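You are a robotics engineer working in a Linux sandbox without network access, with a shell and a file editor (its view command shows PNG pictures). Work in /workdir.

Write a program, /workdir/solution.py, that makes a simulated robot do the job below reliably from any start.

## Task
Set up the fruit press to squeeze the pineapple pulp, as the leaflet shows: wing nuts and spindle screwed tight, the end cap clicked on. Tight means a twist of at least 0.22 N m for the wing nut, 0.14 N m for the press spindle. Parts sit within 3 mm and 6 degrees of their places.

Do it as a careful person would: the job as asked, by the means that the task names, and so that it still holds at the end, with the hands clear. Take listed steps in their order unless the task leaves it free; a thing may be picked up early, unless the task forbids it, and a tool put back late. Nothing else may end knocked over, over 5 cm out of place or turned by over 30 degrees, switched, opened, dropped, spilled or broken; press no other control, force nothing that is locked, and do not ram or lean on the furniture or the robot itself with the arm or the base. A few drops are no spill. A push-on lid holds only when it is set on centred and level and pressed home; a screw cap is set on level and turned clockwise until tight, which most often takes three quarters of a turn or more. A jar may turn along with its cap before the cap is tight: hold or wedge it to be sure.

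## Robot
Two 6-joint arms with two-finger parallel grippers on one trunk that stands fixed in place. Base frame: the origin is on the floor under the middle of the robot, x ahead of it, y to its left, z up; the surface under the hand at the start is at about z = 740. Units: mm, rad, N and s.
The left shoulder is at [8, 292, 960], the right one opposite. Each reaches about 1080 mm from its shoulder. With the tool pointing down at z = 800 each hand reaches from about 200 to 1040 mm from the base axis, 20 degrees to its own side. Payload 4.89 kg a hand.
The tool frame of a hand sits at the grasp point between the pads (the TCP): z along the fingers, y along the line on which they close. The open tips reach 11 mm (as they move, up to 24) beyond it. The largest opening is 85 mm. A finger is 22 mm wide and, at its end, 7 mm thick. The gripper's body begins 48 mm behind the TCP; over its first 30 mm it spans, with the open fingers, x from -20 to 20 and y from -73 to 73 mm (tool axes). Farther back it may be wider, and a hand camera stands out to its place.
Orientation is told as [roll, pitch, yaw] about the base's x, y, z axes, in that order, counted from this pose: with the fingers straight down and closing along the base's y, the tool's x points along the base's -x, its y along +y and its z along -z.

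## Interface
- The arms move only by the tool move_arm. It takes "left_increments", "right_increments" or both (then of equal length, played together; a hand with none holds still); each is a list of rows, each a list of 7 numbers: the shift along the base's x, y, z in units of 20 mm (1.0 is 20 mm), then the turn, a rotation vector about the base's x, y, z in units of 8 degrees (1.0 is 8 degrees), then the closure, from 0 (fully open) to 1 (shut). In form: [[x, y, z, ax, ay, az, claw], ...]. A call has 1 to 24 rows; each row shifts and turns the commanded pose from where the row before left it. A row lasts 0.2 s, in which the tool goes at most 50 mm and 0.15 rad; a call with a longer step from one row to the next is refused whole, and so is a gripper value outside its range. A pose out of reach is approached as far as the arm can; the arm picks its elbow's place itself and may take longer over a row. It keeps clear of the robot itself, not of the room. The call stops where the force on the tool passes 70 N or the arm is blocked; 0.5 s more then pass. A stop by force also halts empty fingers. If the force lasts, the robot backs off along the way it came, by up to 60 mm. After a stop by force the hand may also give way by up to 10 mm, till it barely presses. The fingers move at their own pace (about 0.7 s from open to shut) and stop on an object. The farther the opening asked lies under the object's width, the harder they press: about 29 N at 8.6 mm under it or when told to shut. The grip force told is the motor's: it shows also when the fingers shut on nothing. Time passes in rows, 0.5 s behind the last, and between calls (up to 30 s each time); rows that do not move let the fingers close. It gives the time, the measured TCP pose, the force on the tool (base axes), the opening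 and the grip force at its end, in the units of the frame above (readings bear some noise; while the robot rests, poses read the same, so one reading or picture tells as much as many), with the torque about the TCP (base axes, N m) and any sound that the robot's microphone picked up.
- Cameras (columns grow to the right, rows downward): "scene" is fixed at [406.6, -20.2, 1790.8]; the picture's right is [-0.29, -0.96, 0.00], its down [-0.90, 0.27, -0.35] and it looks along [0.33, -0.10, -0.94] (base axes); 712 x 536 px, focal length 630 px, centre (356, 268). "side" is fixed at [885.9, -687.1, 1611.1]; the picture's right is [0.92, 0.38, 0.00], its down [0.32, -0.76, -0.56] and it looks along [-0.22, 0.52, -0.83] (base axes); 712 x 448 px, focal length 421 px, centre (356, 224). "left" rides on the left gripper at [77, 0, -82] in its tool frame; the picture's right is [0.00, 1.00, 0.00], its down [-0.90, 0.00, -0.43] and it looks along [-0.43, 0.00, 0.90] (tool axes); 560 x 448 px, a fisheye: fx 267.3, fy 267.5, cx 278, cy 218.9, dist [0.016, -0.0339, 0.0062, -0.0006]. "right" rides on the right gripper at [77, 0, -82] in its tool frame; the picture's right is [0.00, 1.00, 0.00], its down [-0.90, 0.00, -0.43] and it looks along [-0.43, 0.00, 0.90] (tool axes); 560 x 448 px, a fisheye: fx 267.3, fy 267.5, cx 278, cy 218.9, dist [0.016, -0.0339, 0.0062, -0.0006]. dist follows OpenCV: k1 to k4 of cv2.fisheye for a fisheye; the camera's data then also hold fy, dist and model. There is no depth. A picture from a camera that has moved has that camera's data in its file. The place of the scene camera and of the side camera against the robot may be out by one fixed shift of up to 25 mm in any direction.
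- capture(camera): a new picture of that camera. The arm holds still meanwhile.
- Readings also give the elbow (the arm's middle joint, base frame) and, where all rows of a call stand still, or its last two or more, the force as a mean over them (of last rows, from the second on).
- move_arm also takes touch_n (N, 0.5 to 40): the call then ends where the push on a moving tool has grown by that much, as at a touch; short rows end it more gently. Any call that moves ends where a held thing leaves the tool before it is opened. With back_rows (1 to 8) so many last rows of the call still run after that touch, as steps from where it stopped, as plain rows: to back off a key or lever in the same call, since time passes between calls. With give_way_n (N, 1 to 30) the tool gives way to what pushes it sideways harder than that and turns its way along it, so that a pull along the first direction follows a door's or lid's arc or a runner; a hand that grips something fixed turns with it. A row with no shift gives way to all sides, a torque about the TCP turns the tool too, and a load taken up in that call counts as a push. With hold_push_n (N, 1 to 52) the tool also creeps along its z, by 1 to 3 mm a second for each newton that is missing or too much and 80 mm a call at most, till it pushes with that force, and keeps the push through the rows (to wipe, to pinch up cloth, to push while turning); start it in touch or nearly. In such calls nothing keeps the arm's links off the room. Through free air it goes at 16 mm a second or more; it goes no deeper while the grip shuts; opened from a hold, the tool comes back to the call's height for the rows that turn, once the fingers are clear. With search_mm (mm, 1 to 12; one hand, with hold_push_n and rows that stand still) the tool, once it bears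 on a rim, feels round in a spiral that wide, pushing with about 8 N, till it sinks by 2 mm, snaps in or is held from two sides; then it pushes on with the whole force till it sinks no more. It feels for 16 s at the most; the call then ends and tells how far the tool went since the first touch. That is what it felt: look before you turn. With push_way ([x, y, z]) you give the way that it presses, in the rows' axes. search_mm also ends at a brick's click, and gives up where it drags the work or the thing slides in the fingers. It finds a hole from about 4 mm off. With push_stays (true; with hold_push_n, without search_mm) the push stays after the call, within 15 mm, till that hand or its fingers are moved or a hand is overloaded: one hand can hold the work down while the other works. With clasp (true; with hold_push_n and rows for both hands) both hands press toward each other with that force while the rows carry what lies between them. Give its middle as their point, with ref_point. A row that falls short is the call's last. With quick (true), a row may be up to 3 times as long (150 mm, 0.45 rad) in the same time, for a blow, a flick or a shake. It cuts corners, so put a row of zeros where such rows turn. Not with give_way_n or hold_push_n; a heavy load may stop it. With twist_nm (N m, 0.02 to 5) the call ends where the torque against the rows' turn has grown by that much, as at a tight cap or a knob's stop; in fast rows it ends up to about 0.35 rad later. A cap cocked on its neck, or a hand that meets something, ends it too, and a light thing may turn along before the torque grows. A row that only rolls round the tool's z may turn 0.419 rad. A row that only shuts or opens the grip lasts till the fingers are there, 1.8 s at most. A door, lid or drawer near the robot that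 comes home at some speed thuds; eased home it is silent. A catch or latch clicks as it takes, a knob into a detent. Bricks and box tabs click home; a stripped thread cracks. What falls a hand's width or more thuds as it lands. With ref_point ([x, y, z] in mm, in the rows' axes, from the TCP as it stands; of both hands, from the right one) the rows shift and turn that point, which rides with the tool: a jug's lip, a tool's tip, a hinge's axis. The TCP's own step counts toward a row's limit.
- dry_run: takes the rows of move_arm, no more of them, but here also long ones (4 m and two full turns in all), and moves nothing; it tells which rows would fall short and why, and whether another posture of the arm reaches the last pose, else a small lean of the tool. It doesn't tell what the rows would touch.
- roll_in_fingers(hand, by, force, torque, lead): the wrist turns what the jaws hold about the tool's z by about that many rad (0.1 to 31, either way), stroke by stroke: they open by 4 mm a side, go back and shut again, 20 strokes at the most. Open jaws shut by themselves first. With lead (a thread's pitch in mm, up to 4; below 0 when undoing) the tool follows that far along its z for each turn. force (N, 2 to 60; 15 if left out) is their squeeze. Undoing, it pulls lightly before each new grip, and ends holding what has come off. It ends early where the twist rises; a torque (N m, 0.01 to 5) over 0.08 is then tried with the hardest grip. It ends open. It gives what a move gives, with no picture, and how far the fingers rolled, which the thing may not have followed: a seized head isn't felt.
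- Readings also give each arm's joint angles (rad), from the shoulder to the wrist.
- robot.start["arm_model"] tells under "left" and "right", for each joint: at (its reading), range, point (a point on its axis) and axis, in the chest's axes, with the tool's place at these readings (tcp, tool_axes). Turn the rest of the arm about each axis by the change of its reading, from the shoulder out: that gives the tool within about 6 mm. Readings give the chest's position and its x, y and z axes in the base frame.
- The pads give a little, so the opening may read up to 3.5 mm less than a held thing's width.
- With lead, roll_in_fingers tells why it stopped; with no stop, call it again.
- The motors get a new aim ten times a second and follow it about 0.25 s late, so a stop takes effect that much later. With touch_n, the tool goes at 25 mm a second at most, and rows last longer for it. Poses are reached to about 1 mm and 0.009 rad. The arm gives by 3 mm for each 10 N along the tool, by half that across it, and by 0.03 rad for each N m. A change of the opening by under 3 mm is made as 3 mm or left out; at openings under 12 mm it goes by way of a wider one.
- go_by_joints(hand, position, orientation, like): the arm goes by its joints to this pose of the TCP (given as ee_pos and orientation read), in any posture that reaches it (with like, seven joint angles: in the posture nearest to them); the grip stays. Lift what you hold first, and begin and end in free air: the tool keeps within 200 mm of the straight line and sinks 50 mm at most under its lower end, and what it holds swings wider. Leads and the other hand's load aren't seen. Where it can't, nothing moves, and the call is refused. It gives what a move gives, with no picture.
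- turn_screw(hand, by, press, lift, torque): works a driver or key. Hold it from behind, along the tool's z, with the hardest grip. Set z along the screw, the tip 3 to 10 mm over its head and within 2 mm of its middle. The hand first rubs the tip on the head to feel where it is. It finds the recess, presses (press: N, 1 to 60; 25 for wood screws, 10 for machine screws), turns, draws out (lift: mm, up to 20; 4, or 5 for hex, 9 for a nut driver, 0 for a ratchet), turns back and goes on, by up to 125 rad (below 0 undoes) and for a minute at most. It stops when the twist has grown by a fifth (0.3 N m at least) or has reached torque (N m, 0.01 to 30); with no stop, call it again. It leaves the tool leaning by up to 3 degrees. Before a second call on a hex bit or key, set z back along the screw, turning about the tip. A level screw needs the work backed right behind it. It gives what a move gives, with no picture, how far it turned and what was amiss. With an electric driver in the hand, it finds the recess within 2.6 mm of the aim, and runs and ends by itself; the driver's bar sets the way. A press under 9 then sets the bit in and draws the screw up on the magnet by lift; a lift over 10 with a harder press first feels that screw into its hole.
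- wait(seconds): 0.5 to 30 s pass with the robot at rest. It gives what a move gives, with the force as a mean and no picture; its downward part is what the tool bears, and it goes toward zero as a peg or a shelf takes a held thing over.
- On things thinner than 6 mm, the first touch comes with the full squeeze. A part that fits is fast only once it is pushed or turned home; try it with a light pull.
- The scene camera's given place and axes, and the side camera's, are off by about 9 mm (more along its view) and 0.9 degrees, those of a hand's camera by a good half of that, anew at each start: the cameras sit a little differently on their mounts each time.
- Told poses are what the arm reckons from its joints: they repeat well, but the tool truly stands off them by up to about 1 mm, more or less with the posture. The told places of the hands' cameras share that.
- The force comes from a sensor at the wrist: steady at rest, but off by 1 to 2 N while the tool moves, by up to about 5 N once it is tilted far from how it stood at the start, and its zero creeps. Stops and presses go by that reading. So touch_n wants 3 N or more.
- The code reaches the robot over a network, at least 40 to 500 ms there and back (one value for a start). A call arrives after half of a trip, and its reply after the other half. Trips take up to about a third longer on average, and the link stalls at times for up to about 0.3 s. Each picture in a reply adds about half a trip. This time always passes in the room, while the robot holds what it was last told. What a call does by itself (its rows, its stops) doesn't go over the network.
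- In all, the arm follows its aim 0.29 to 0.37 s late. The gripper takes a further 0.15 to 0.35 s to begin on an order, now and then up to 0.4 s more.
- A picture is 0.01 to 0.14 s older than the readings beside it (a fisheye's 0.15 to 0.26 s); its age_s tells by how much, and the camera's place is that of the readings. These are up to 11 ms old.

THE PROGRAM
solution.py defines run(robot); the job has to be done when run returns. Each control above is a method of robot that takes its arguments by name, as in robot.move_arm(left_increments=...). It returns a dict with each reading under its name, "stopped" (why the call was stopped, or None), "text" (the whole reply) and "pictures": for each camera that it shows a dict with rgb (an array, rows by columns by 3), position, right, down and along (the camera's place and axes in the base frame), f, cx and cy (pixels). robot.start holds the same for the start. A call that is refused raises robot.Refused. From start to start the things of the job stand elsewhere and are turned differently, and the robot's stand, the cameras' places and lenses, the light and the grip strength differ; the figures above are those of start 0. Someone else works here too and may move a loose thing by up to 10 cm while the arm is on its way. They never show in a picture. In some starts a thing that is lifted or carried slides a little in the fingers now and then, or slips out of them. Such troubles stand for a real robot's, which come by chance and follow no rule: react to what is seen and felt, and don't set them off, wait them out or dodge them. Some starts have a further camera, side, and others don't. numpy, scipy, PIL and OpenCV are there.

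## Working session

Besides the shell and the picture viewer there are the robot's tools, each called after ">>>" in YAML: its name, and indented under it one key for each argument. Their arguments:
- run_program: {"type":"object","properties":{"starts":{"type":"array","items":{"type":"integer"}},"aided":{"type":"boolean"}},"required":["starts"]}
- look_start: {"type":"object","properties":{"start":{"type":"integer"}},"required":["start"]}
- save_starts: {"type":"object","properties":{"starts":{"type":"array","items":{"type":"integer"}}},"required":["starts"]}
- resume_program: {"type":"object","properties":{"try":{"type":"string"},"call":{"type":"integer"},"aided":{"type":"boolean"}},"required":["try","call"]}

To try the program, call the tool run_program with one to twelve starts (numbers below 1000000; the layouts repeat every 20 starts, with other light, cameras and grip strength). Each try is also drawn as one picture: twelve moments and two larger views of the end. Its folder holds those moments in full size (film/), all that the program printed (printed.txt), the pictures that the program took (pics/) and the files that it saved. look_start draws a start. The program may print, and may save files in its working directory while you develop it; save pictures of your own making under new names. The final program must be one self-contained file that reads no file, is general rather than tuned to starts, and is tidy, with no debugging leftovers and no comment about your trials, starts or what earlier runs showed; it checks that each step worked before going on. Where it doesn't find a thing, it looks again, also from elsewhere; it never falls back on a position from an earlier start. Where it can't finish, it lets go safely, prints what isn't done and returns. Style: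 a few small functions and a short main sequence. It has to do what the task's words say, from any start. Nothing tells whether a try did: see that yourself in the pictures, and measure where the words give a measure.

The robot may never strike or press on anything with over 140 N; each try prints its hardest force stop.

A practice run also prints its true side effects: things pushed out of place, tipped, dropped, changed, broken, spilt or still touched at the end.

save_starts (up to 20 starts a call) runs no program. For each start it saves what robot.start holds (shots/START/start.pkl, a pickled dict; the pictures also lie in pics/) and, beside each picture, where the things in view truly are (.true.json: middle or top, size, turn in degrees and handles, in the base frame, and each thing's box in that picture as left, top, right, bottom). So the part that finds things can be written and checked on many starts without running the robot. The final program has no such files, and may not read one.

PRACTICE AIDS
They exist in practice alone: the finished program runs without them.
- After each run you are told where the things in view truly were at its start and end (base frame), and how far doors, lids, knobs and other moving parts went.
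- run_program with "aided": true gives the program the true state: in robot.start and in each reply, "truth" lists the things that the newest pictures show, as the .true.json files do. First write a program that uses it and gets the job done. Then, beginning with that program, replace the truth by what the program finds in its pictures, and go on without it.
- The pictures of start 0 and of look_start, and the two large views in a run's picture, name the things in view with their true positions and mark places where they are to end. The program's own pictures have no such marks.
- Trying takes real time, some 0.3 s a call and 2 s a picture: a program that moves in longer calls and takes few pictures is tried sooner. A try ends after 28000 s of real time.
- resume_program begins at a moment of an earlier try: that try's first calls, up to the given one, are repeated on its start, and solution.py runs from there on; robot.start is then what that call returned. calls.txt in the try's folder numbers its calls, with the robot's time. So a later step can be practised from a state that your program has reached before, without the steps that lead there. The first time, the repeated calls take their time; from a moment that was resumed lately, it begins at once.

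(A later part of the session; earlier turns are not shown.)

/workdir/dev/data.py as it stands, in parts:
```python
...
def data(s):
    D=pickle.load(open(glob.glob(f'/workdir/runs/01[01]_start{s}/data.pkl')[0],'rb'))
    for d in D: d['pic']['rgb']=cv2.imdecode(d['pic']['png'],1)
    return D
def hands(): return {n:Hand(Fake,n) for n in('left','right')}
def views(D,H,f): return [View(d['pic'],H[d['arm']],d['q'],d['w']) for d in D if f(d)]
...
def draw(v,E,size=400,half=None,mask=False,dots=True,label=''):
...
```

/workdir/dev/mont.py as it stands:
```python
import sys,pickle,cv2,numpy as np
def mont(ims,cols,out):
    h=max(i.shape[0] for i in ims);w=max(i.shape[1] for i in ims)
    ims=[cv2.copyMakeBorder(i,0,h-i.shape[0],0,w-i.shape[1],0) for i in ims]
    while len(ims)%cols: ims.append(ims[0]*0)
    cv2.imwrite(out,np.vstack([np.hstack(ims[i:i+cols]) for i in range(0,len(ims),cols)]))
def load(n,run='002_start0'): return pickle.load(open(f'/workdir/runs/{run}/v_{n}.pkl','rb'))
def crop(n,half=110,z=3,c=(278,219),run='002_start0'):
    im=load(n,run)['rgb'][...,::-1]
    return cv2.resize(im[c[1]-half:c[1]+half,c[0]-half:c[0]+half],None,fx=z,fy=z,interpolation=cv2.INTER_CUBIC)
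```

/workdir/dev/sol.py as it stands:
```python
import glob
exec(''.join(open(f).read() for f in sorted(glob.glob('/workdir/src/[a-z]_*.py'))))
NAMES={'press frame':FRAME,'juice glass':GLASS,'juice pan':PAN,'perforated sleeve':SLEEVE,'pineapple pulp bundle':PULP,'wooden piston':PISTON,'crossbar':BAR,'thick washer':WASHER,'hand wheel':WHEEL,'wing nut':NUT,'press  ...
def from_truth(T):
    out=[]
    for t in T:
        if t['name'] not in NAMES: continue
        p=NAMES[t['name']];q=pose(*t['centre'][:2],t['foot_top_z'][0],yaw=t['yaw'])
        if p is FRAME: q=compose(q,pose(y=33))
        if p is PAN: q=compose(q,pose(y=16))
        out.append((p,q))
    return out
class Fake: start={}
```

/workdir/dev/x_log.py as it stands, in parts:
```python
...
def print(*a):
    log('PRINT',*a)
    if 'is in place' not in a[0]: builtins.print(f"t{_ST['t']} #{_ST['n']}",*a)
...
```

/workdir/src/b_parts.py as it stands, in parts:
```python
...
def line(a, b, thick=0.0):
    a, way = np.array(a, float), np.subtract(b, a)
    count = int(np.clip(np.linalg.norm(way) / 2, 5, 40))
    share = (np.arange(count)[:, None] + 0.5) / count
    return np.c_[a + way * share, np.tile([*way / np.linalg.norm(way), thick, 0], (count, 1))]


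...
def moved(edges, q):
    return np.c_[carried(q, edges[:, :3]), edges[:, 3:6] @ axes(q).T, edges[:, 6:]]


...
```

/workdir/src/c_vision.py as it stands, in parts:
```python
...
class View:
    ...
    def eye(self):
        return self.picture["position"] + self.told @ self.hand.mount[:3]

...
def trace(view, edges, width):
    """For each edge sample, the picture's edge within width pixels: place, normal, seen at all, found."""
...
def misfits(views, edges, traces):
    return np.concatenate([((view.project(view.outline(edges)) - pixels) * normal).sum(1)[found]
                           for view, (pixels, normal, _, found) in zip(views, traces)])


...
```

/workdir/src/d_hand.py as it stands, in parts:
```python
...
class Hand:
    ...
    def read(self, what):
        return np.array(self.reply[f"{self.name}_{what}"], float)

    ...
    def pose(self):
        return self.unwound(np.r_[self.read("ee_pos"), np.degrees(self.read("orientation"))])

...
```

View /tmp/m.png

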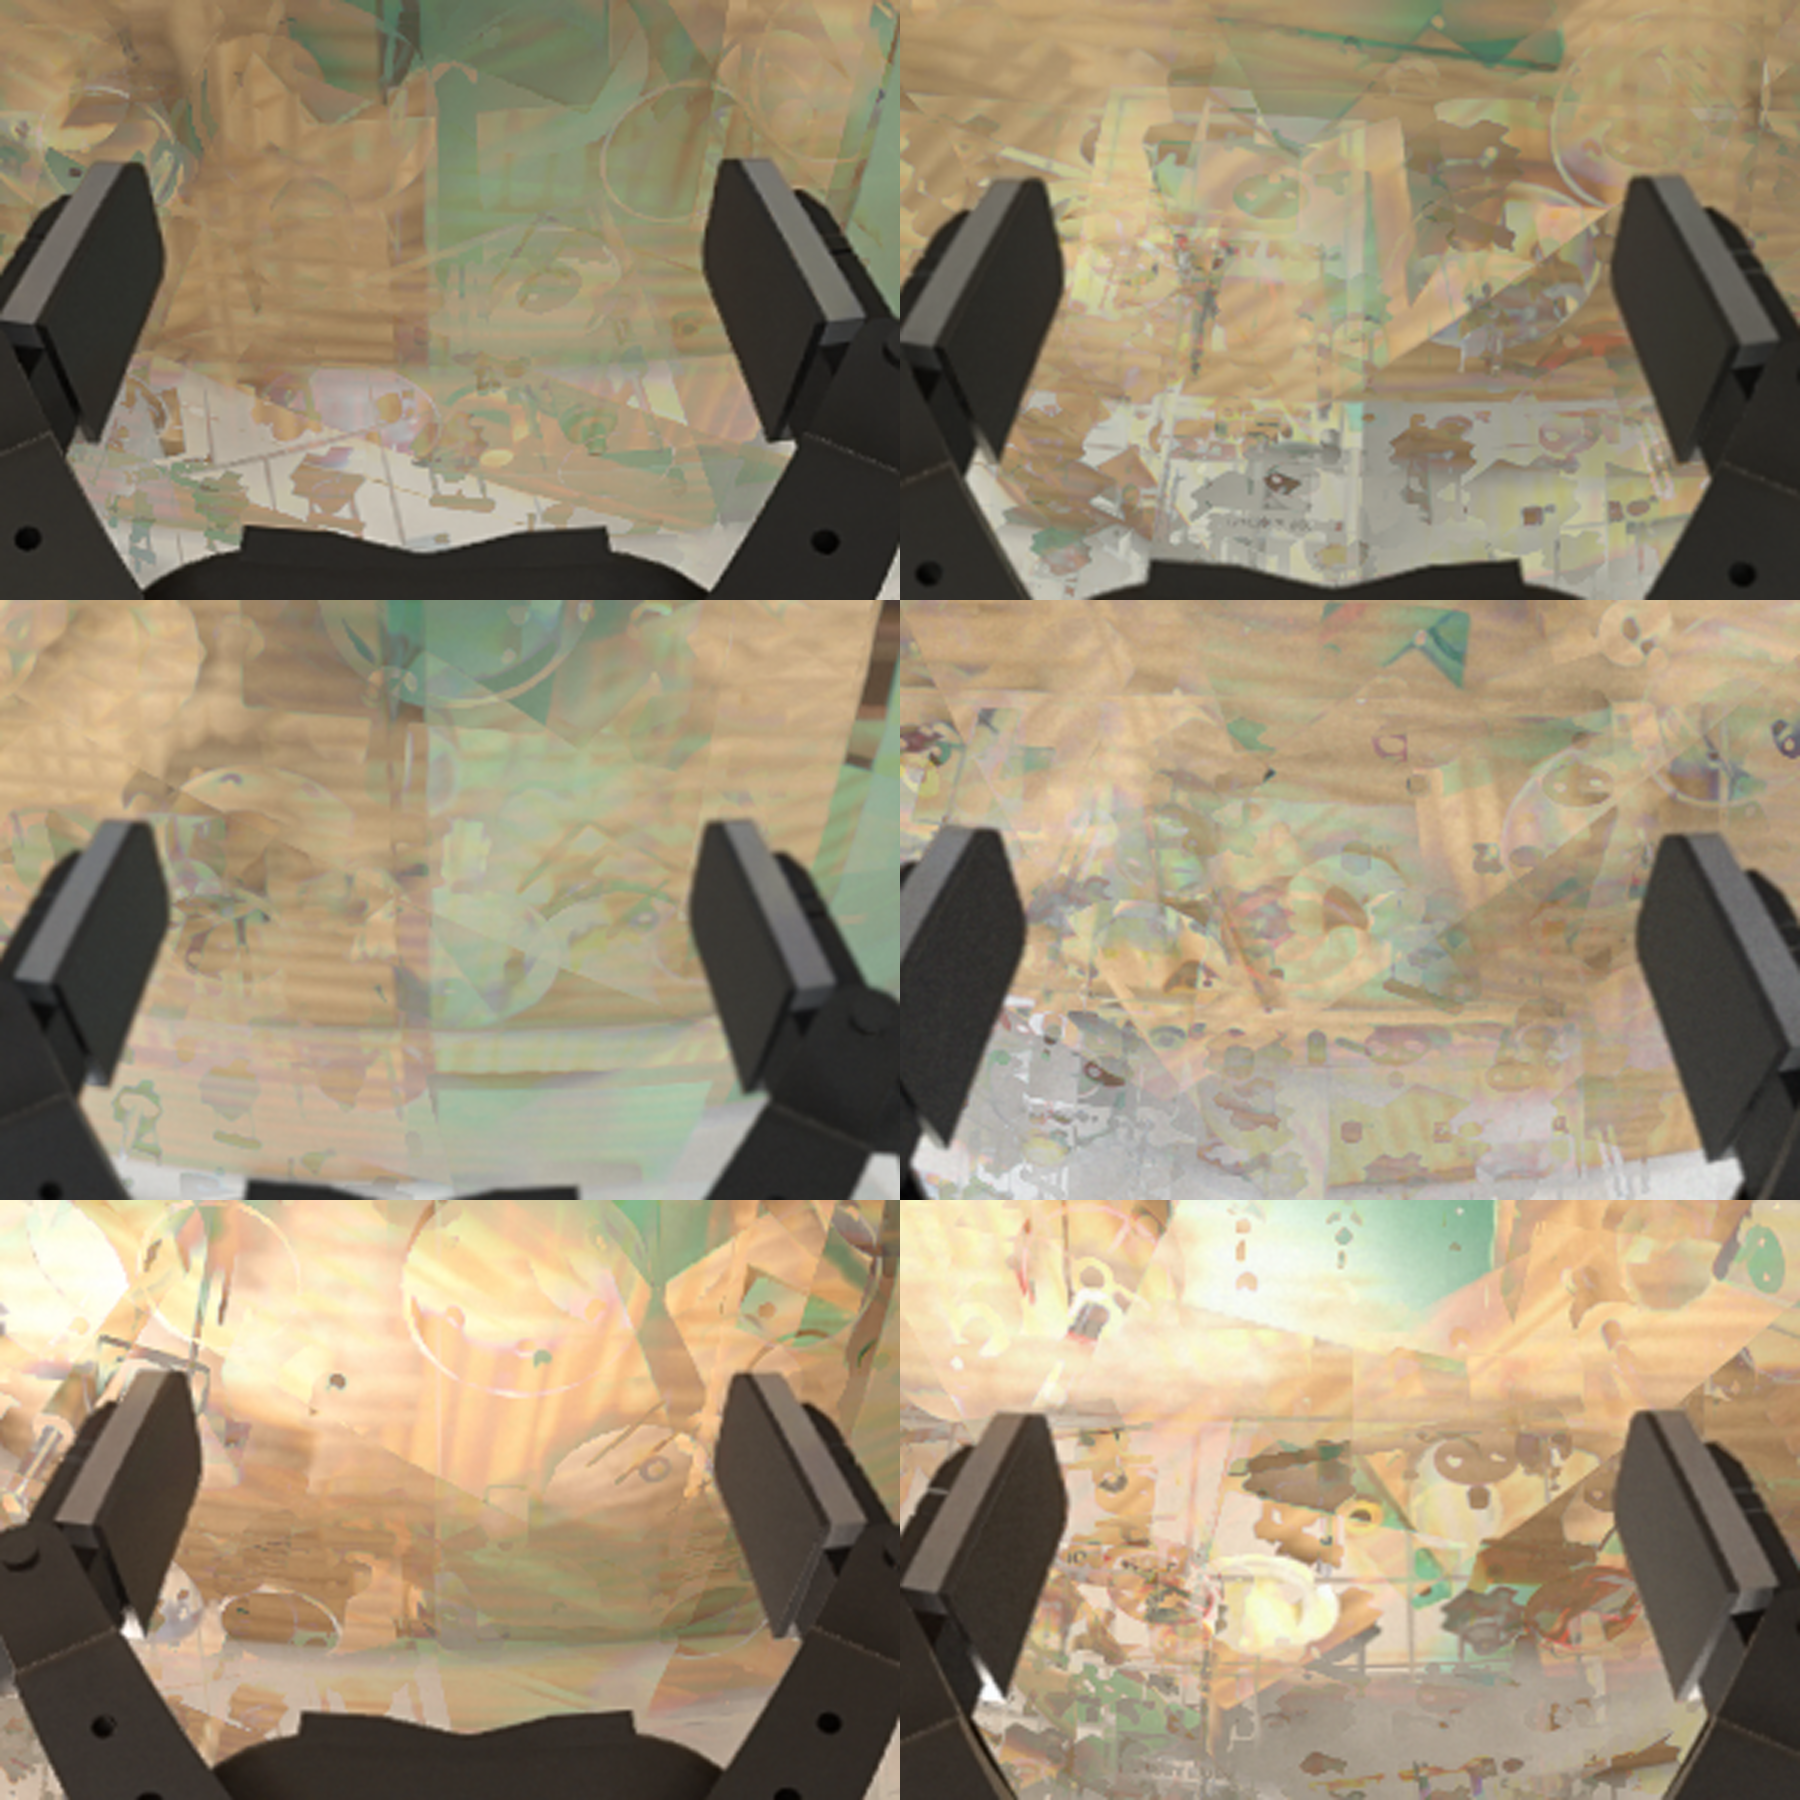

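```bash
cd /workdir/dev && cat > f1.py <<'E'
from data import *
M=pickle.load(open('mounts_best.pkl','rb'))
def pads(p):
    xn,xf,yi,yo,zt,zb=p
    E=[]
    for s in(-1,1):
        E+=[line((xn,s*yi,zt+3),(xn,s*yi,zb-3)),line((xn,s*yo,zt+2),(xn,s*yo,zt+12)),line((xf,s*yi,zt+3),(xf,s*yi,zb-6)),
            line((xn+3,s*yi,zt),(xf-3,s*yi,zt)),line((xn,s*(yi+2),zt),(xn,s*(yo-2),zt)),line((xn,s*(yi+2),zb),(xn,s*(yo-2),zb))]
    return np.vstack(E)
V=[]
for s in range(20):
    D=data(s);H=hands()
    for arm in H:
        H[arm].mount=M[s][arm].copy()
        vs=views(D,H,lambda d:d['arm']==arm and d['tag'] in('survey','calib'))
        for v in vs: v.free[:]=1
        V.append((s,arm,vs))
p0=np.array([-11,11,42.5,49.5,-11,26.5]);p=p0.copy()
E=pads(p0);n=len(E)
def padsn(p):
    J=np.array([(pads(p0+1e-4*np.eye(6)[i])-E)/1e-4 if len(pads(p0+1e-4*np.eye(6)[i]))==n else (E-pads(p0-1e-4*np.eye(6)[i]))/1e-4 for i in range(6)])
    return J
J=padsn(p0);P=lambda p:E+np.tensordot(p-p0,J,1)
out=[];ims=[]
for s,arm,vs in V:
    x=np.zeros(4)
    def placed(v,x): return moved(moved(P(p),pose(x[0],x[1],x[2],0,0,x[3])),v.q)
    for w in(5,3,2,1.5):
        T=[trace(v,placed(v,x),w) for v in vs]
        f=least_squares(lambda x:np.concatenate([misfits([v],placed(v,x),[t]) for v,t in zip(vs,T)]+[0.1*x]),x,loss='cauchy',f_scale=w/4);x=f.x
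    print(s,arm,'mount',M[s][arm].round(1),'pads',x.round(2),'share',((abs(f.fun)<.8).sum()/n/len(vs)).round(2),'f',round(vs[0].picture['f'],1))
    out.append(np.r_[M[s][arm],x])
    if len(ims)<6 and s%3==0: ims.append(draw(vs[0],placed(vs[0],x),800)[230:570])
out=np.array(out);print(out.mean(0).round(2),out.std(0).round(2));print(np.corrcoef(out.T)[6:,:6].round(2))
mont(ims,2,'/tmp/m.png')
E
python3 f1.py
```

```text
0 left mount [ 2.1  6.3 -1.  -0.2  0.1  0.5] pads [-1.49  0.37  1.49 -0.02] share 0.54 f 267.3
0 right mount [ 0.9  4.3  1.9 -0.   0.3  0.2] pads [-0.57  0.61  1.55 -0.17] share 0.48 f 267.3
1 left mount [ -1.5  -7.  -17.4  -0.1   0.1  -0.6] pads [-1.74  0.3   0.9   0.03] share 0.64 f 267.3
1 right mount [-2.9 -4.5  0.5  0.2  0.5 -0. ] pads [-1.87  0.13  1.48  1.84] share 0.43 f 267.3
2 left mount [-5.1  1.  -6.4 -0.6  0.2 -0.2] pads [-1.49  0.1   0.24  0.05] share 0.52 f 267.3
2 right mount [ 0.7  0.8 10.8  0.3  0.1  0.1] pads [-0.09  0.58  1.84  0.01] share 0.37 f 267.3
3 left mount [ 0.2 -2.8 -2.2 -0.3  0.   0. ] pads [-1.22 -0.5   0.24  0.03] share 0.52 f 267.3
3 right mount [  2.5   6.3 -10.5   0.1  -0.3   0.1] pads [-1.48  0.68  1.42 -1.85] share 0.5 f 267.3
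4 left mount [ 3.6  4.  -3.3 -0.1  0.  -0.3] pads [-1.25  0.33  1.6  -0.03] share 0.4 f 267.3
4 right mount [-2.2  1.9 -3.  -0.3  0.5 -0.1] pads [-1.14 -0.68  1.82 -0.07] share 0.34 f 267.3
5 left mount [ 4.  -1.6 -5.5  0.6 -0.3  0.1] pads [-1.49  0.51  2.05 -0.37] share 0.35 f 267.3
5 right mount [ 2.5 -1.1 17.  -0.4 -0.1 -0.3] pads [-1.11 -0.44  1.4   0.03] share 0.38 f 267.3
6 left mount [ 3.   2.8 -5.4  0.1  0.1  0.3] pads [-1.62 -0.19  0.79 -0.45] share 0.47 f 267.3
6 right mount [ 1.3  1.6 -0.6 -0.2  0.1 -0.4] pads [-1.26 -1.11  2.85 -0.31] share 0.47 f 267.3
7 left mount [-0.9  1.5 -6.2  0.1  0.6 -0.1] pads [-0.99 -0.25  0.51  0.01] share 0.48 f 267.3
7 right mount [-3.2 -2.1 -6.3 -0.2  0.  -0.2] pads [-2.26  0.9   1.55 -1.44] share 0.42 f 267.3
8 left mount [ 5.9 -9.   2.4  0.7  0.2  0.1] pads [-0.76 -0.45 -0.28 -0.13] share 0.59 f 267.3
8 right mount [ 6.4 -5.  -2.4 -0.2  0.2 -0.3] pads [-1.51  0.66  0.11 -0.04] share 0.5 f 267.3
9 left mount [-1.8  3.9 -8.3 -0.2 -0.2 -0.2] pads [-1.82 -0.09  2.15 -0.16] share 0.45 f 267.3
9 right mount [ 1.2 -1.8  3.3 -0.6 -0.   0.4] pads [-1.3  -1.1   0.07 -0.19] share 0.52 f 267.3
10 left mount [ 0.2  2.9 -7.5  0.2 -0.1  0.1] pads [-0.73  0.08  1.74 -0.06] share 0.53 f 267.3
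10 right mount [  3.3   1.3 -14.1  -0.1   0.4   1.1] pads [-0.64 -0.36  1.23  0.47] share 0.4 f 267.3
11 left mount [-0.8  2.7 -9.9  0.3  0.1 -0.6] pads [-0.37  0.64  0.45  0.09] share 0.56 f 267.3
11 right mount [-1.7  7.2  8.5  0.1  0.2  0.1] pads [ 0.09  0.45  1.13 -0.06] share 0.44 f 267.3
12 left mount [-2.4  5.4 -3.9 -0.3 -0.3  0.1] pads [-1.19 -0.34  1.15 -0.22] share 0.56 f 267.3
12 right mount [-1.7  6.8  8.4 -0.1  0.2 -0.4] pads [-1.89  0.9   1.18 -1.72] share 0.46 f 267.3
13 left mount [ 3.6 -2.9  4.5 -0.2  0.   0.6] pads [-1.75 -0.6   0.69  0.03] share 0.51 f 267.3
13 right mount [ 1.5  5.2 -2.5 -0.3  0.2 -0.1] pads [-2.47  0.12  3.24 -0.08] share 0.46 f 267.3
14 left mount [-3.8 -1.   6.3 -0.   0.   0.1] pads [-0.54  0.23  1.51 -0.12] share 0.43 f 267.3
14 right mount [ 0.6  2.8 11.  -0.5  0.1 -0.1] pads [ 0.45 -0.15  0.94 -0.22] share 0.48 f 267.3
15 left mount [-3.5  3.   4.6 -0.1  0.4  0.5] pads [-1.61  0.02  0.17  0.25] share 0.51 f 267.3
15 right mount [-2.4  2.8  1.9 -0.2  0.2  0.3] pads [-1.42  1.07  2.38  0.23] share 0.42 f 267.3
16 left mount [-1.9  4.2  8.7 -0.4  0.4 -0. ] pads [-1.31 -0.03  0.91 -0.  ] share 0.43 f 267.3
16 right mount [ 2.8  2.5  4.6 -0.   0.   0.1] pads [-1.47  0.55 -0.08  0.14] share 0.48 f 267.3
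17 left mount [ 0.7  5.9 -6.  -0.   0.5 -0.2] pads [-1.51  0.31  1.44 -0.09] share 0.44 f 267.3
17 right mount [-3.  -0.   0.4  1.1  0.7  0. ] pads [-0.44  1.75  0.58 -0.02] share 0.49 f 267.3
18 left mount [-1.   1.1  7.8 -0.2  0.3  0.1] pads [-0.94 -0.28  1.36  0.06] share 0.38 f 267.3
18 right mount [ 0.8 -2.7 -0.6  0.1  0.4  0.3] pads [-1.02 -0.92  0.34  0.09] share 0.48 f 267.3
19 left mount [ 1.4  1.7  3.  -0.2  0.3  0.4] pads [-1.91  0.62  0.59 -0.27] share 0.48 f 267.3
19 right mount [-2.1  2.4  0.6 -0.3  0.1  0.2] pads [-1.32  1.39  1.32 -0.04] share 0.5 f 267.3
[ 0.18  1.27 -0.41 -0.06  0.16  0.04 -1.21  0.15  1.15 -0.12] [2.69 3.74 7.13 0.34 0.23 0.32 0.61 0.63 0.78 0.56]
[[-0.01  0.06  0.29  0.29  0.1   0.08]
 [-0.21  0.23 -0.04  0.34  0.09 -0.15]
 [-0.11  0.38 -0.07 -0.11 -0.2  -0.14]
 [-0.08 -0.31  0.06  0.06  0.38  0.2 ]]
```

View /tmp/m.png

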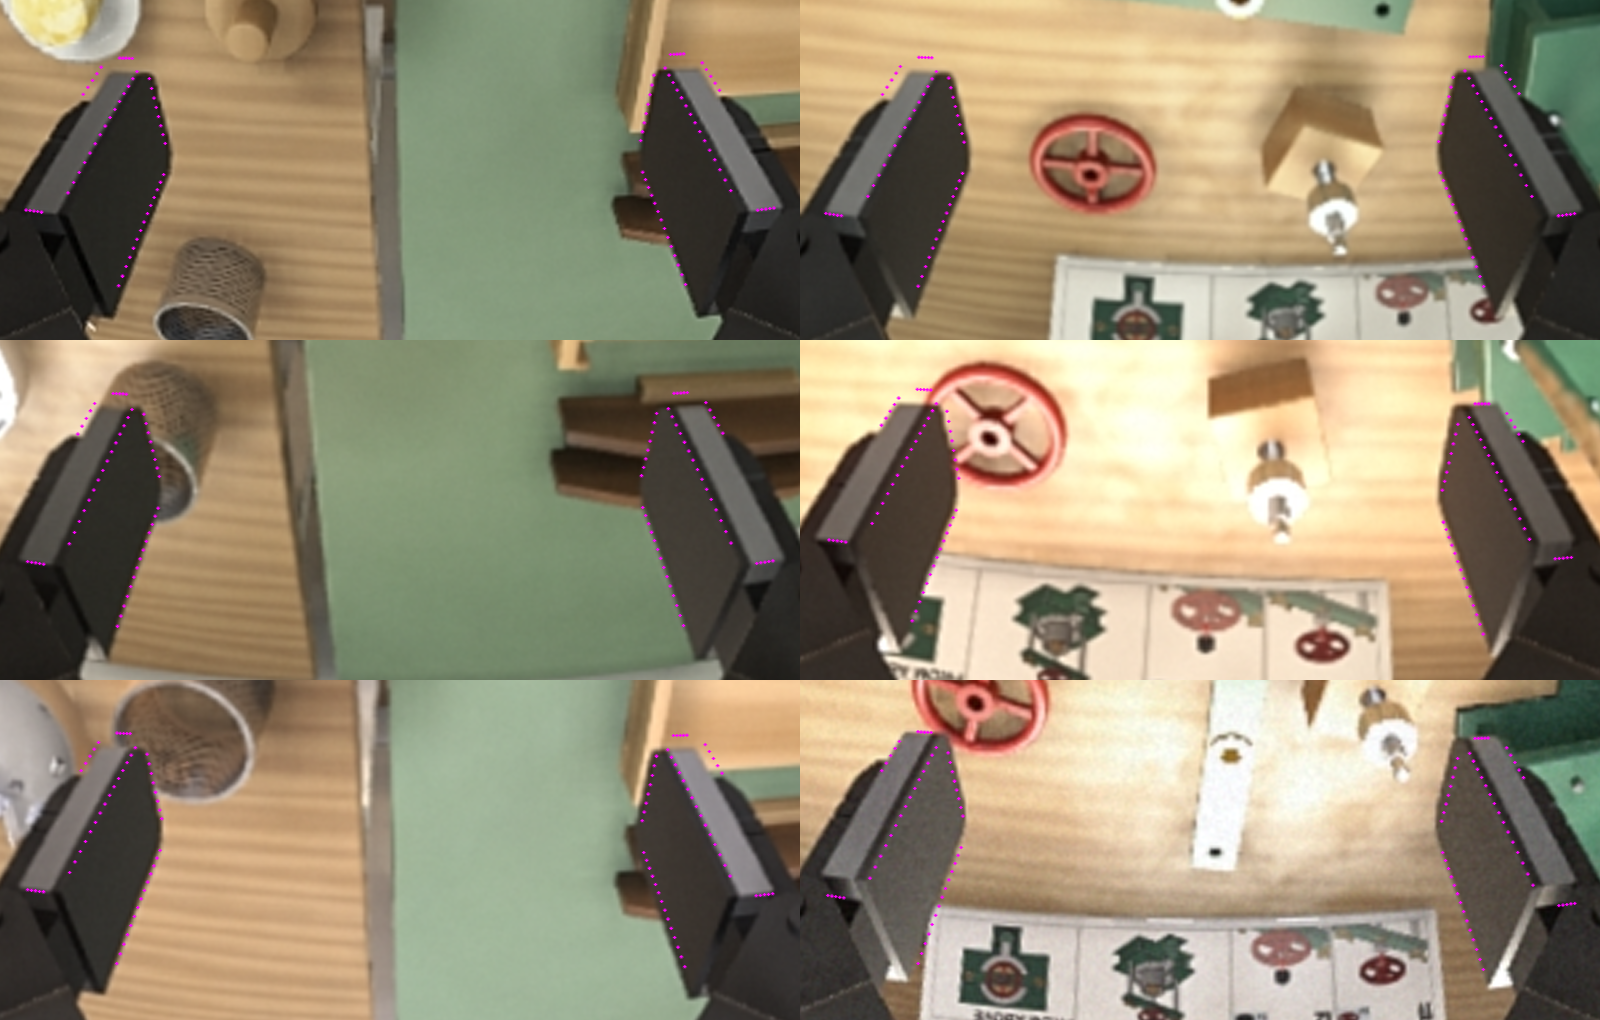

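```bash
cd /workdir/dev && cat > f2.py <<'E'
from data import *
M=pickle.load(open('mounts_best.pkl','rb'))
def seg(a,b,n):
    a,b=np.array(a,float),np.array(b,float);t=(np.arange(n)[:,None]+.5)/n
    return np.c_[a+(b-a)*t,np.tile([*(b-a)/np.linalg.norm(b-a),0,0],(n,1))]
def pads(p):
    xn,xf,yi,yo,zt,zn=p
    E=[]
    for s in(-1,1):
        E+=[seg((xn,s*yi,zt+4),(xn,s*yi,22),12),seg((xf,s*yi,zt+4),(xf,s*yi,20),12),
            seg((xn+4,s*yi,zt),(xf-4,s*yi,zt),7),seg((xn,s*(yi+2),zn),(xn,s*(yo-2),zn),5),seg((xn,s*yo,zt+3),(xn,s*yo,zt+8),5)]
    return np.vstack(E)
V=[]
for s in range(20):
    D=data(s);H=hands()
    for arm in H:
        H[arm].mount=M[s][arm].copy()
        vs=views(D,H,lambda d:d['arm']==arm and d['tag'] in('survey','calib'))[1::2]
        for v in vs: v.free[:]=1
        V.append((s,arm,vs))
p=np.array([-10.5,10,42.5,49.5,-10,-9.]);X=np.zeros((40,3))
def placed(v,p,x): return moved(moved(pads(p),pose(*x)),v.q)
for it,w in enumerate((5,4,3,2.5,2,2,1.5,1.5)):
    TT=[[trace(v,placed(v,p,x),w) for v in vs] for (s,a,vs),x in zip(V,X)]
    def res(i,p,x): return np.concatenate([misfits([v],placed(v,p,x),[t]) for v,t in zip(V[i][2],TT[i])])
    A=np.zeros((126,126));b=np.zeros(126);sh=[]
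    for i in range(40):
        r=res(i,p,X[i]);W=1/(1+(r/(w/4))**2);sh.append((abs(r)<.8).sum()/len(pads(p))/len(V[i][2]))
        J=np.array([(res(i,p+1e-3*e,X[i])-r)/1e-3 for e in np.eye(6)]+[(res(i,p,X[i]+1e-3*e)-r)/1e-3 for e in np.eye(3)]).T
        ix=np.r_[0:6,6+3*i:9+3*i];A[np.ix_(ix,ix)]+=J.T@(J*W[:,None]);b[ix]-=J.T@(W*r)
    for k in range(3):
        m=np.zeros(126);m[6+k::3]=1;A+=1e3*np.outer(m,m);b-=1e3*m*X[:,k].sum()
    d=np.linalg.solve(A+np.eye(126),b);p=p+d[:6];X=X+d[6:].reshape(40,3)
    print(w,p.round(2),X.std(0).round(2),np.mean(sh).round(2),np.min(sh).round(2))
print(X.round(1).T)
mont([draw(V[i][2][0],placed(V[i][2][0],p,X[i]),800)[230:570] for i in (0,3,7,11,19,27)],2,'/tmp/m.png')
E
python3 f2.py
```

```text
5 [ -9.73  13.57  44.18  50.3  -14.08 -10.05] [0.6  0.5  0.41] 0.21 0.03
4 [ -8.18  16.96  45.81  51.48 -17.78 -12.04] [0.83 0.75 0.59] 0.44 0.11
3 [ -6.61  19.55  47.08  52.65 -20.56 -14.15] [0.94 0.85 0.71] 0.61 0.35
2.5 [ -5.28  21.59  48.09  53.61 -22.74 -15.96] [1.02 0.91 0.81] 0.67 0.41
2 [ -4.3   23.05  48.8   54.33 -24.3  -17.32] [1.08 0.95 0.9 ] 0.7 0.47
2 [ -3.34  24.42  49.47  55.04 -25.77 -18.64] [1.12 0.97 0.98] 0.69 0.47
1.5 [ -2.72  25.29  49.9   55.48 -26.7  -19.49] [1.15 0.99 1.04] 0.68 0.48
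1.5 [ -2.13  26.14  50.31  55.91 -27.6  -20.32] [1.17 1.   1.1 ] 0.68 0.47
[[-0.5  0.6  0.8 -0.5 -0.4 -1.7  0.2 -1.1  0.9  1.7  1.6 -0.1  0.1 -0.9
   0.3 -0.7  1.2  0.2  0.1 -0.5  1.4  2.9  0.8  0.2 -0.8 -2.5 -0.7 -2.4
   1.3  1.2 -1.4 -1.3 -1.4 -1.2 -0.3  0.7  0.4  1.4 -0.6  1.5]
 [ 0.5  0.9  0.5  1.4  0.7  1.4 -0.6 -0.5 -0.4 -0.6 -0.4 -1.3 -1.6 -1.3
  -0.5  0.9 -1.6 -0.6 -0.6 -1.5  0.6 -1.3  0.7  0.8 -0.2  0.3 -1.3 -0.3
   1.3  0.1  0.5  1.6 -0.2  0.   0.3  2.1 -0.4 -1.7  0.6  1.6]
 [-0.4  0.4 -0.8  0.2 -0.4  1.5 -0.1 -1.8 -0.3 -0.8  0.4  3.1 -1.2 -0.6
  -0.9 -0.6  0.1 -0.5 -0.3  0.4 -0.5 -2.2 -1.3  1.6  0.2  0.6  1.4 -0.8
   1.5  1.1  0.7 -0.9  1.8  0.  -0.5  0.4  1.5 -1.1  0.3 -1.7]]
```

View /tmp/m.png

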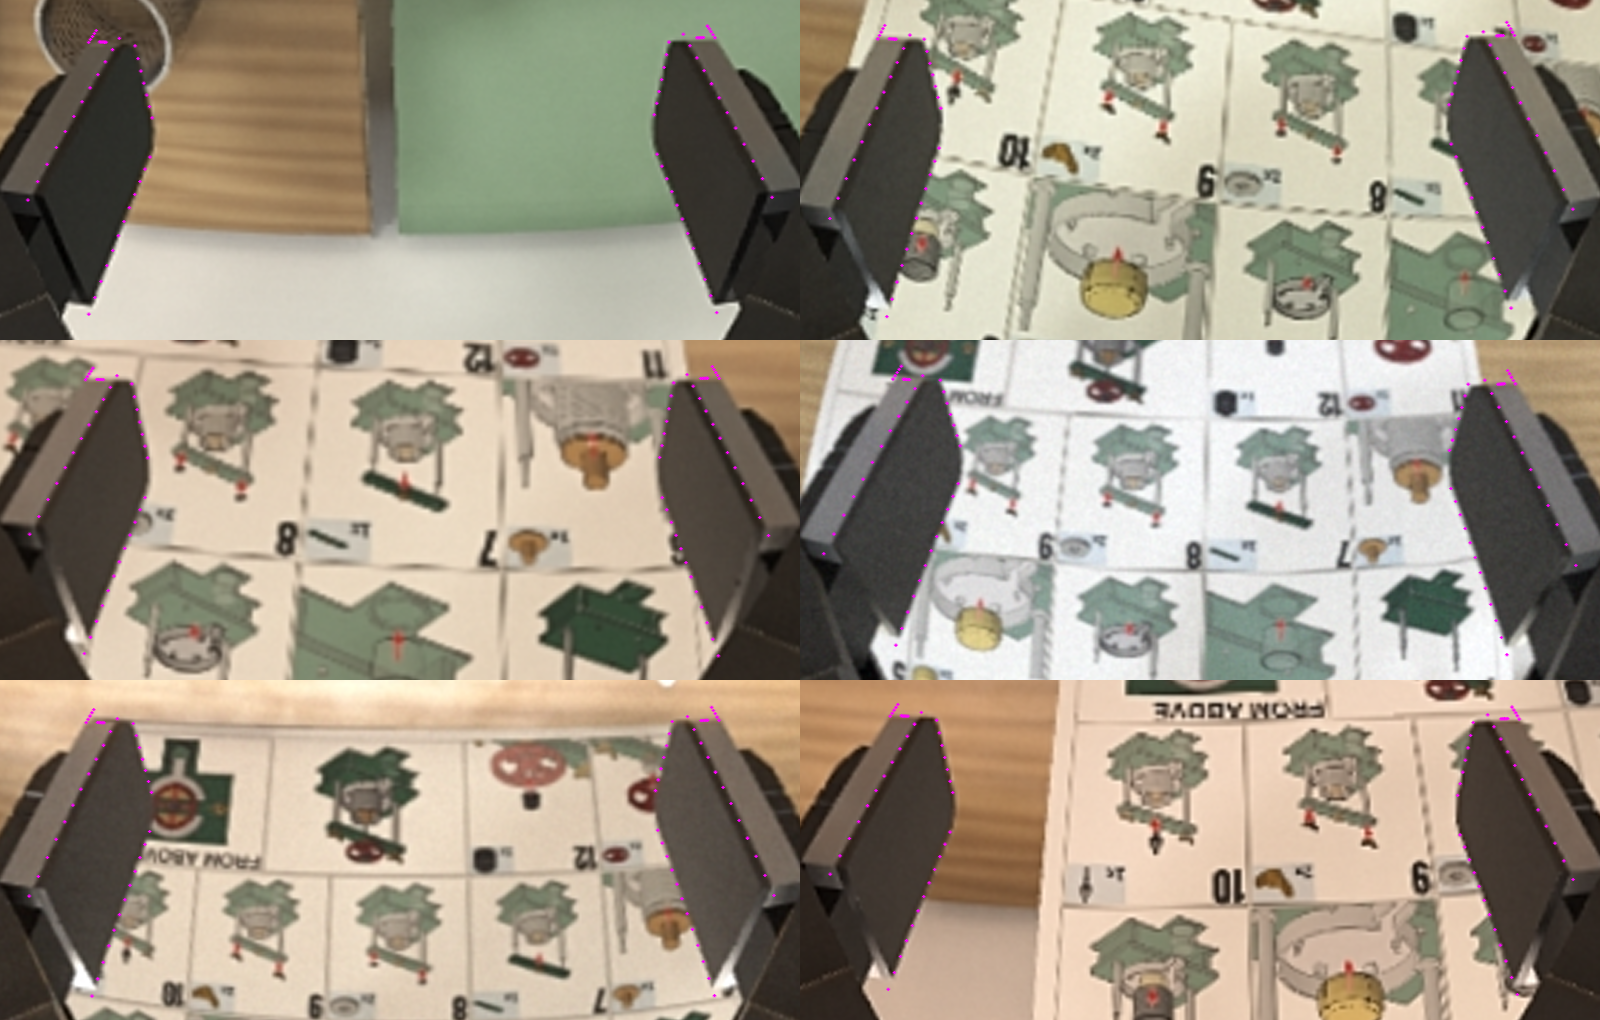

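```bash
cd /workdir/dev && sed -i 's/    d=np.linalg.solve(A+np.eye(126),b)/    A[2,2]+=1e9;d=np.linalg.solve(A+np.eye(126),b)/; s/p=np.array(\[-10.5,10,42.5,49.5,-10,-9.\])/p=np.array([-12.5,10,42.5,48.5,-10,-6.])/' f2.py && python3 f2.py
```

```text
5 [-13.3   10.2   42.5   47.78 -10.46  -5.02] [0.74 0.58 0.44] 0.23 0.03
4 [-13.54  10.21  42.5   47.51 -10.54  -4.6 ] [0.93 0.73 0.45] 0.56 0.16
3 [-13.61  10.22  42.5   47.39 -10.55  -4.46] [1.   0.78 0.46] 0.67 0.21
2.5 [-13.64  10.22  42.5   47.34 -10.55  -4.41] [1.03 0.8  0.48] 0.69 0.38
2 [-13.64  10.23  42.5   47.31 -10.55  -4.4 ] [1.04 0.81 0.49] 0.7 0.47
2 [-13.64  10.23  42.5   47.29 -10.56  -4.4 ] [1.04 0.81 0.51] 0.7 0.46
1.5 [-13.64  10.23  42.5   47.29 -10.56  -4.4 ] [1.04 0.81 0.51] 0.7 0.46
1.5 [-13.64  10.24  42.5   47.28 -10.56  -4.4 ] [1.04 0.82 0.52] 0.7 0.47
[[ 0.3  1.2 -1.4 -1.4 -0.8 -1.  -0.5 -1.1  1.2  1.6  0.8  1.  -0.  -0.9
  -0.1 -1.7 -0.3 -1.1  0.  -0.7  1.1  1.8  0.4  1.6 -0.3 -1.1 -0.9 -1.9
   1.4  1.9 -0.7 -0.9 -0.2 -0.6 -0.   0.6  1.1  0.7 -0.3  1.5]
 [ 0.9  1.1  0.1  0.8 -0.2  1.5 -0.6 -0.1  0.3 -1.   0.3 -0.9 -1.2 -1.2
  -0.8  0.3 -0.5  0.5 -0.9 -1.3  0.6 -0.7  0.6  0.5 -0.7 -0.  -0.7  0.1
   0.6 -0.1 -0.2  1.2 -0.5  0.5  0.4  1.6 -0.6 -1.7  0.8  1.3]
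 [ 0.   0.4  0.6 -0.2  0.4 -0.2 -0.2  0.2  0.2 -0.3  0.9  0.2 -0.4 -0.3
  -0.   0.1 -1.  -0.5  1.  -0.4  0.5  0.1  0.2  0.6  0.9 -0.4  0.2 -0.1
   0.2 -0.1 -0.  -0.8  0.4 -0.6  0.6  0.2  0.1 -1.  -0.2 -1.4]]
```

View /tmp/m.png

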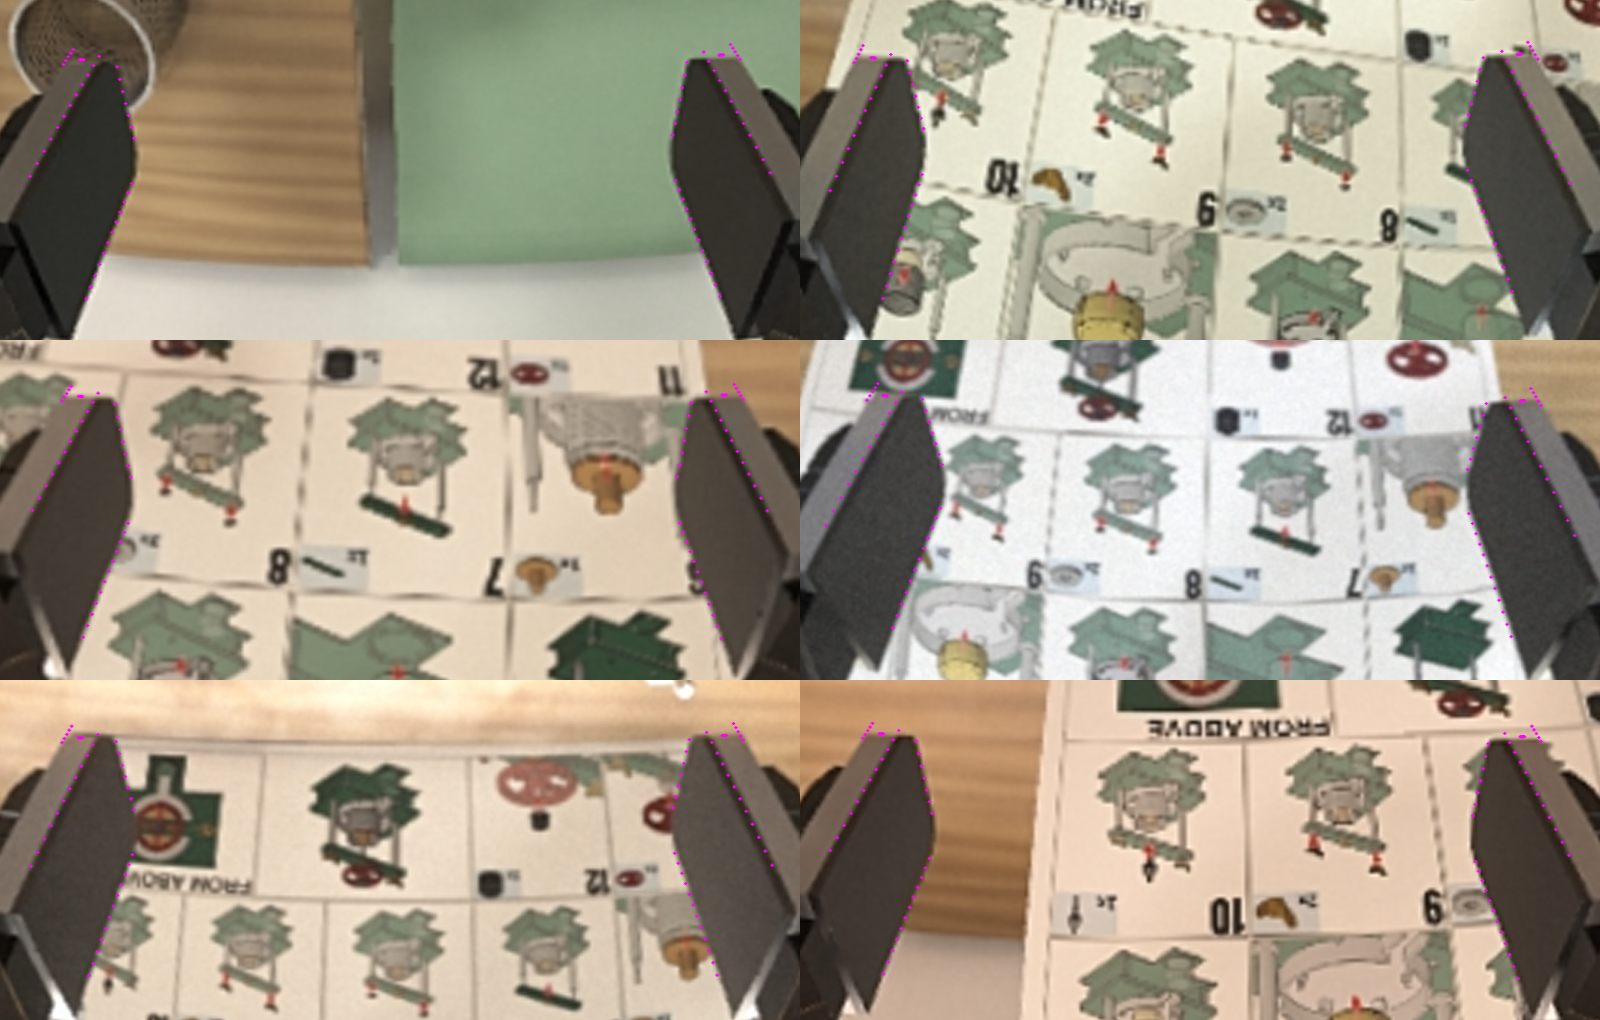

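```bash
cd /workdir/dev && python3 - <<'E'
s=open('f2.py').read()
a=s.index('def pads(p):');b=s.index('V=[]')
s=s[:a]+'''def pads(p):
    yn,xf,yi,yo,zt,zn=p
    E=[]
    for s in(-1,1):
        E+=[seg((-11,s*yn,-6),(-11,s*yn,22),14),seg((xf,s*yi,-8),(xf,s*yi,18),13),
            seg((-8,s*yi,zt),(8,s*yi,zt),8),seg((-11,s*44.5,zn),(-11,s*48,zn),5),seg((-11,s*yo,-6),(-11,s*yo,0),5)]
    return np.vstack(E)
'''+s[b:]
s=s.replace('p=np.array([-12.5,10,42.5,48.5,-10,-6.])','p=np.array([44,10.2,42.5,49.5,-10.5,-8.])')
open('f2.py','w').write(s)
E
python3 f2.py
```

```text
5 [ 44.23  10.26  42.5   49.46 -10.61  -8.18] [0.79 0.61 0.44] 0.23 0.03
4 [ 44.29  10.24  42.5   49.41 -10.61  -8.07] [0.95 0.74 0.44] 0.65 0.19
3 [ 44.31  10.22  42.5   49.4  -10.61  -8.04] [1.01 0.79 0.45] 0.75 0.26
2.5 [ 44.32  10.22  42.5   49.38 -10.62  -8.02] [1.03 0.81 0.47] 0.77 0.49
2 [ 44.32  10.22  42.5   49.38 -10.62  -8.02] [1.03 0.81 0.48] 0.78 0.51
2 [ 44.32  10.23  42.5   49.38 -10.62  -8.02] [1.03 0.81 0.49] 0.78 0.5
1.5 [ 44.31  10.23  42.5   49.37 -10.62  -8.02] [1.03 0.82 0.5 ] 0.78 0.52
1.5 [ 44.31  10.23  42.5   49.37 -10.61  -8.02] [1.03 0.82 0.5 ] 0.79 0.51
[[ 0.1  1.1 -1.  -1.3 -0.8 -1.1 -0.3 -1.2  1.1  1.6  1.   1.  -0.  -0.9
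  -0.  -1.5  0.  -1.   0.  -0.7  1.1  1.8  0.4  1.3 -0.4 -1.4 -0.9 -2.
   1.4  1.8 -0.8 -1.  -0.4 -0.7 -0.1  0.6  1.   0.8 -0.5  1.5]
 [ 0.8  1.   0.1  0.8 -0.1  1.5 -0.6 -0.1  0.2 -0.9  0.2 -0.9 -1.2 -1.2
  -0.7  0.4 -0.6  0.4 -0.9 -1.3  0.6 -0.8  0.6  0.5 -0.6 -0.  -0.7  0.
   0.7 -0.  -0.1  1.2 -0.5  0.5  0.4  1.6 -0.6 -1.7  0.7  1.3]
 [ 0.   0.4  0.5 -0.1  0.2 -0.1 -0.2  0.   0.2 -0.3  0.9  0.3 -0.6 -0.4
  -0.2  0.1 -0.8 -0.3  0.9 -0.3  0.5 -0.1  0.1  0.7  0.7 -0.3  0.3 -0.1
   0.4  0.1  0.  -0.9  0.5 -0.5  0.4  0.2  0.3 -1.1 -0.  -1.5]]
```

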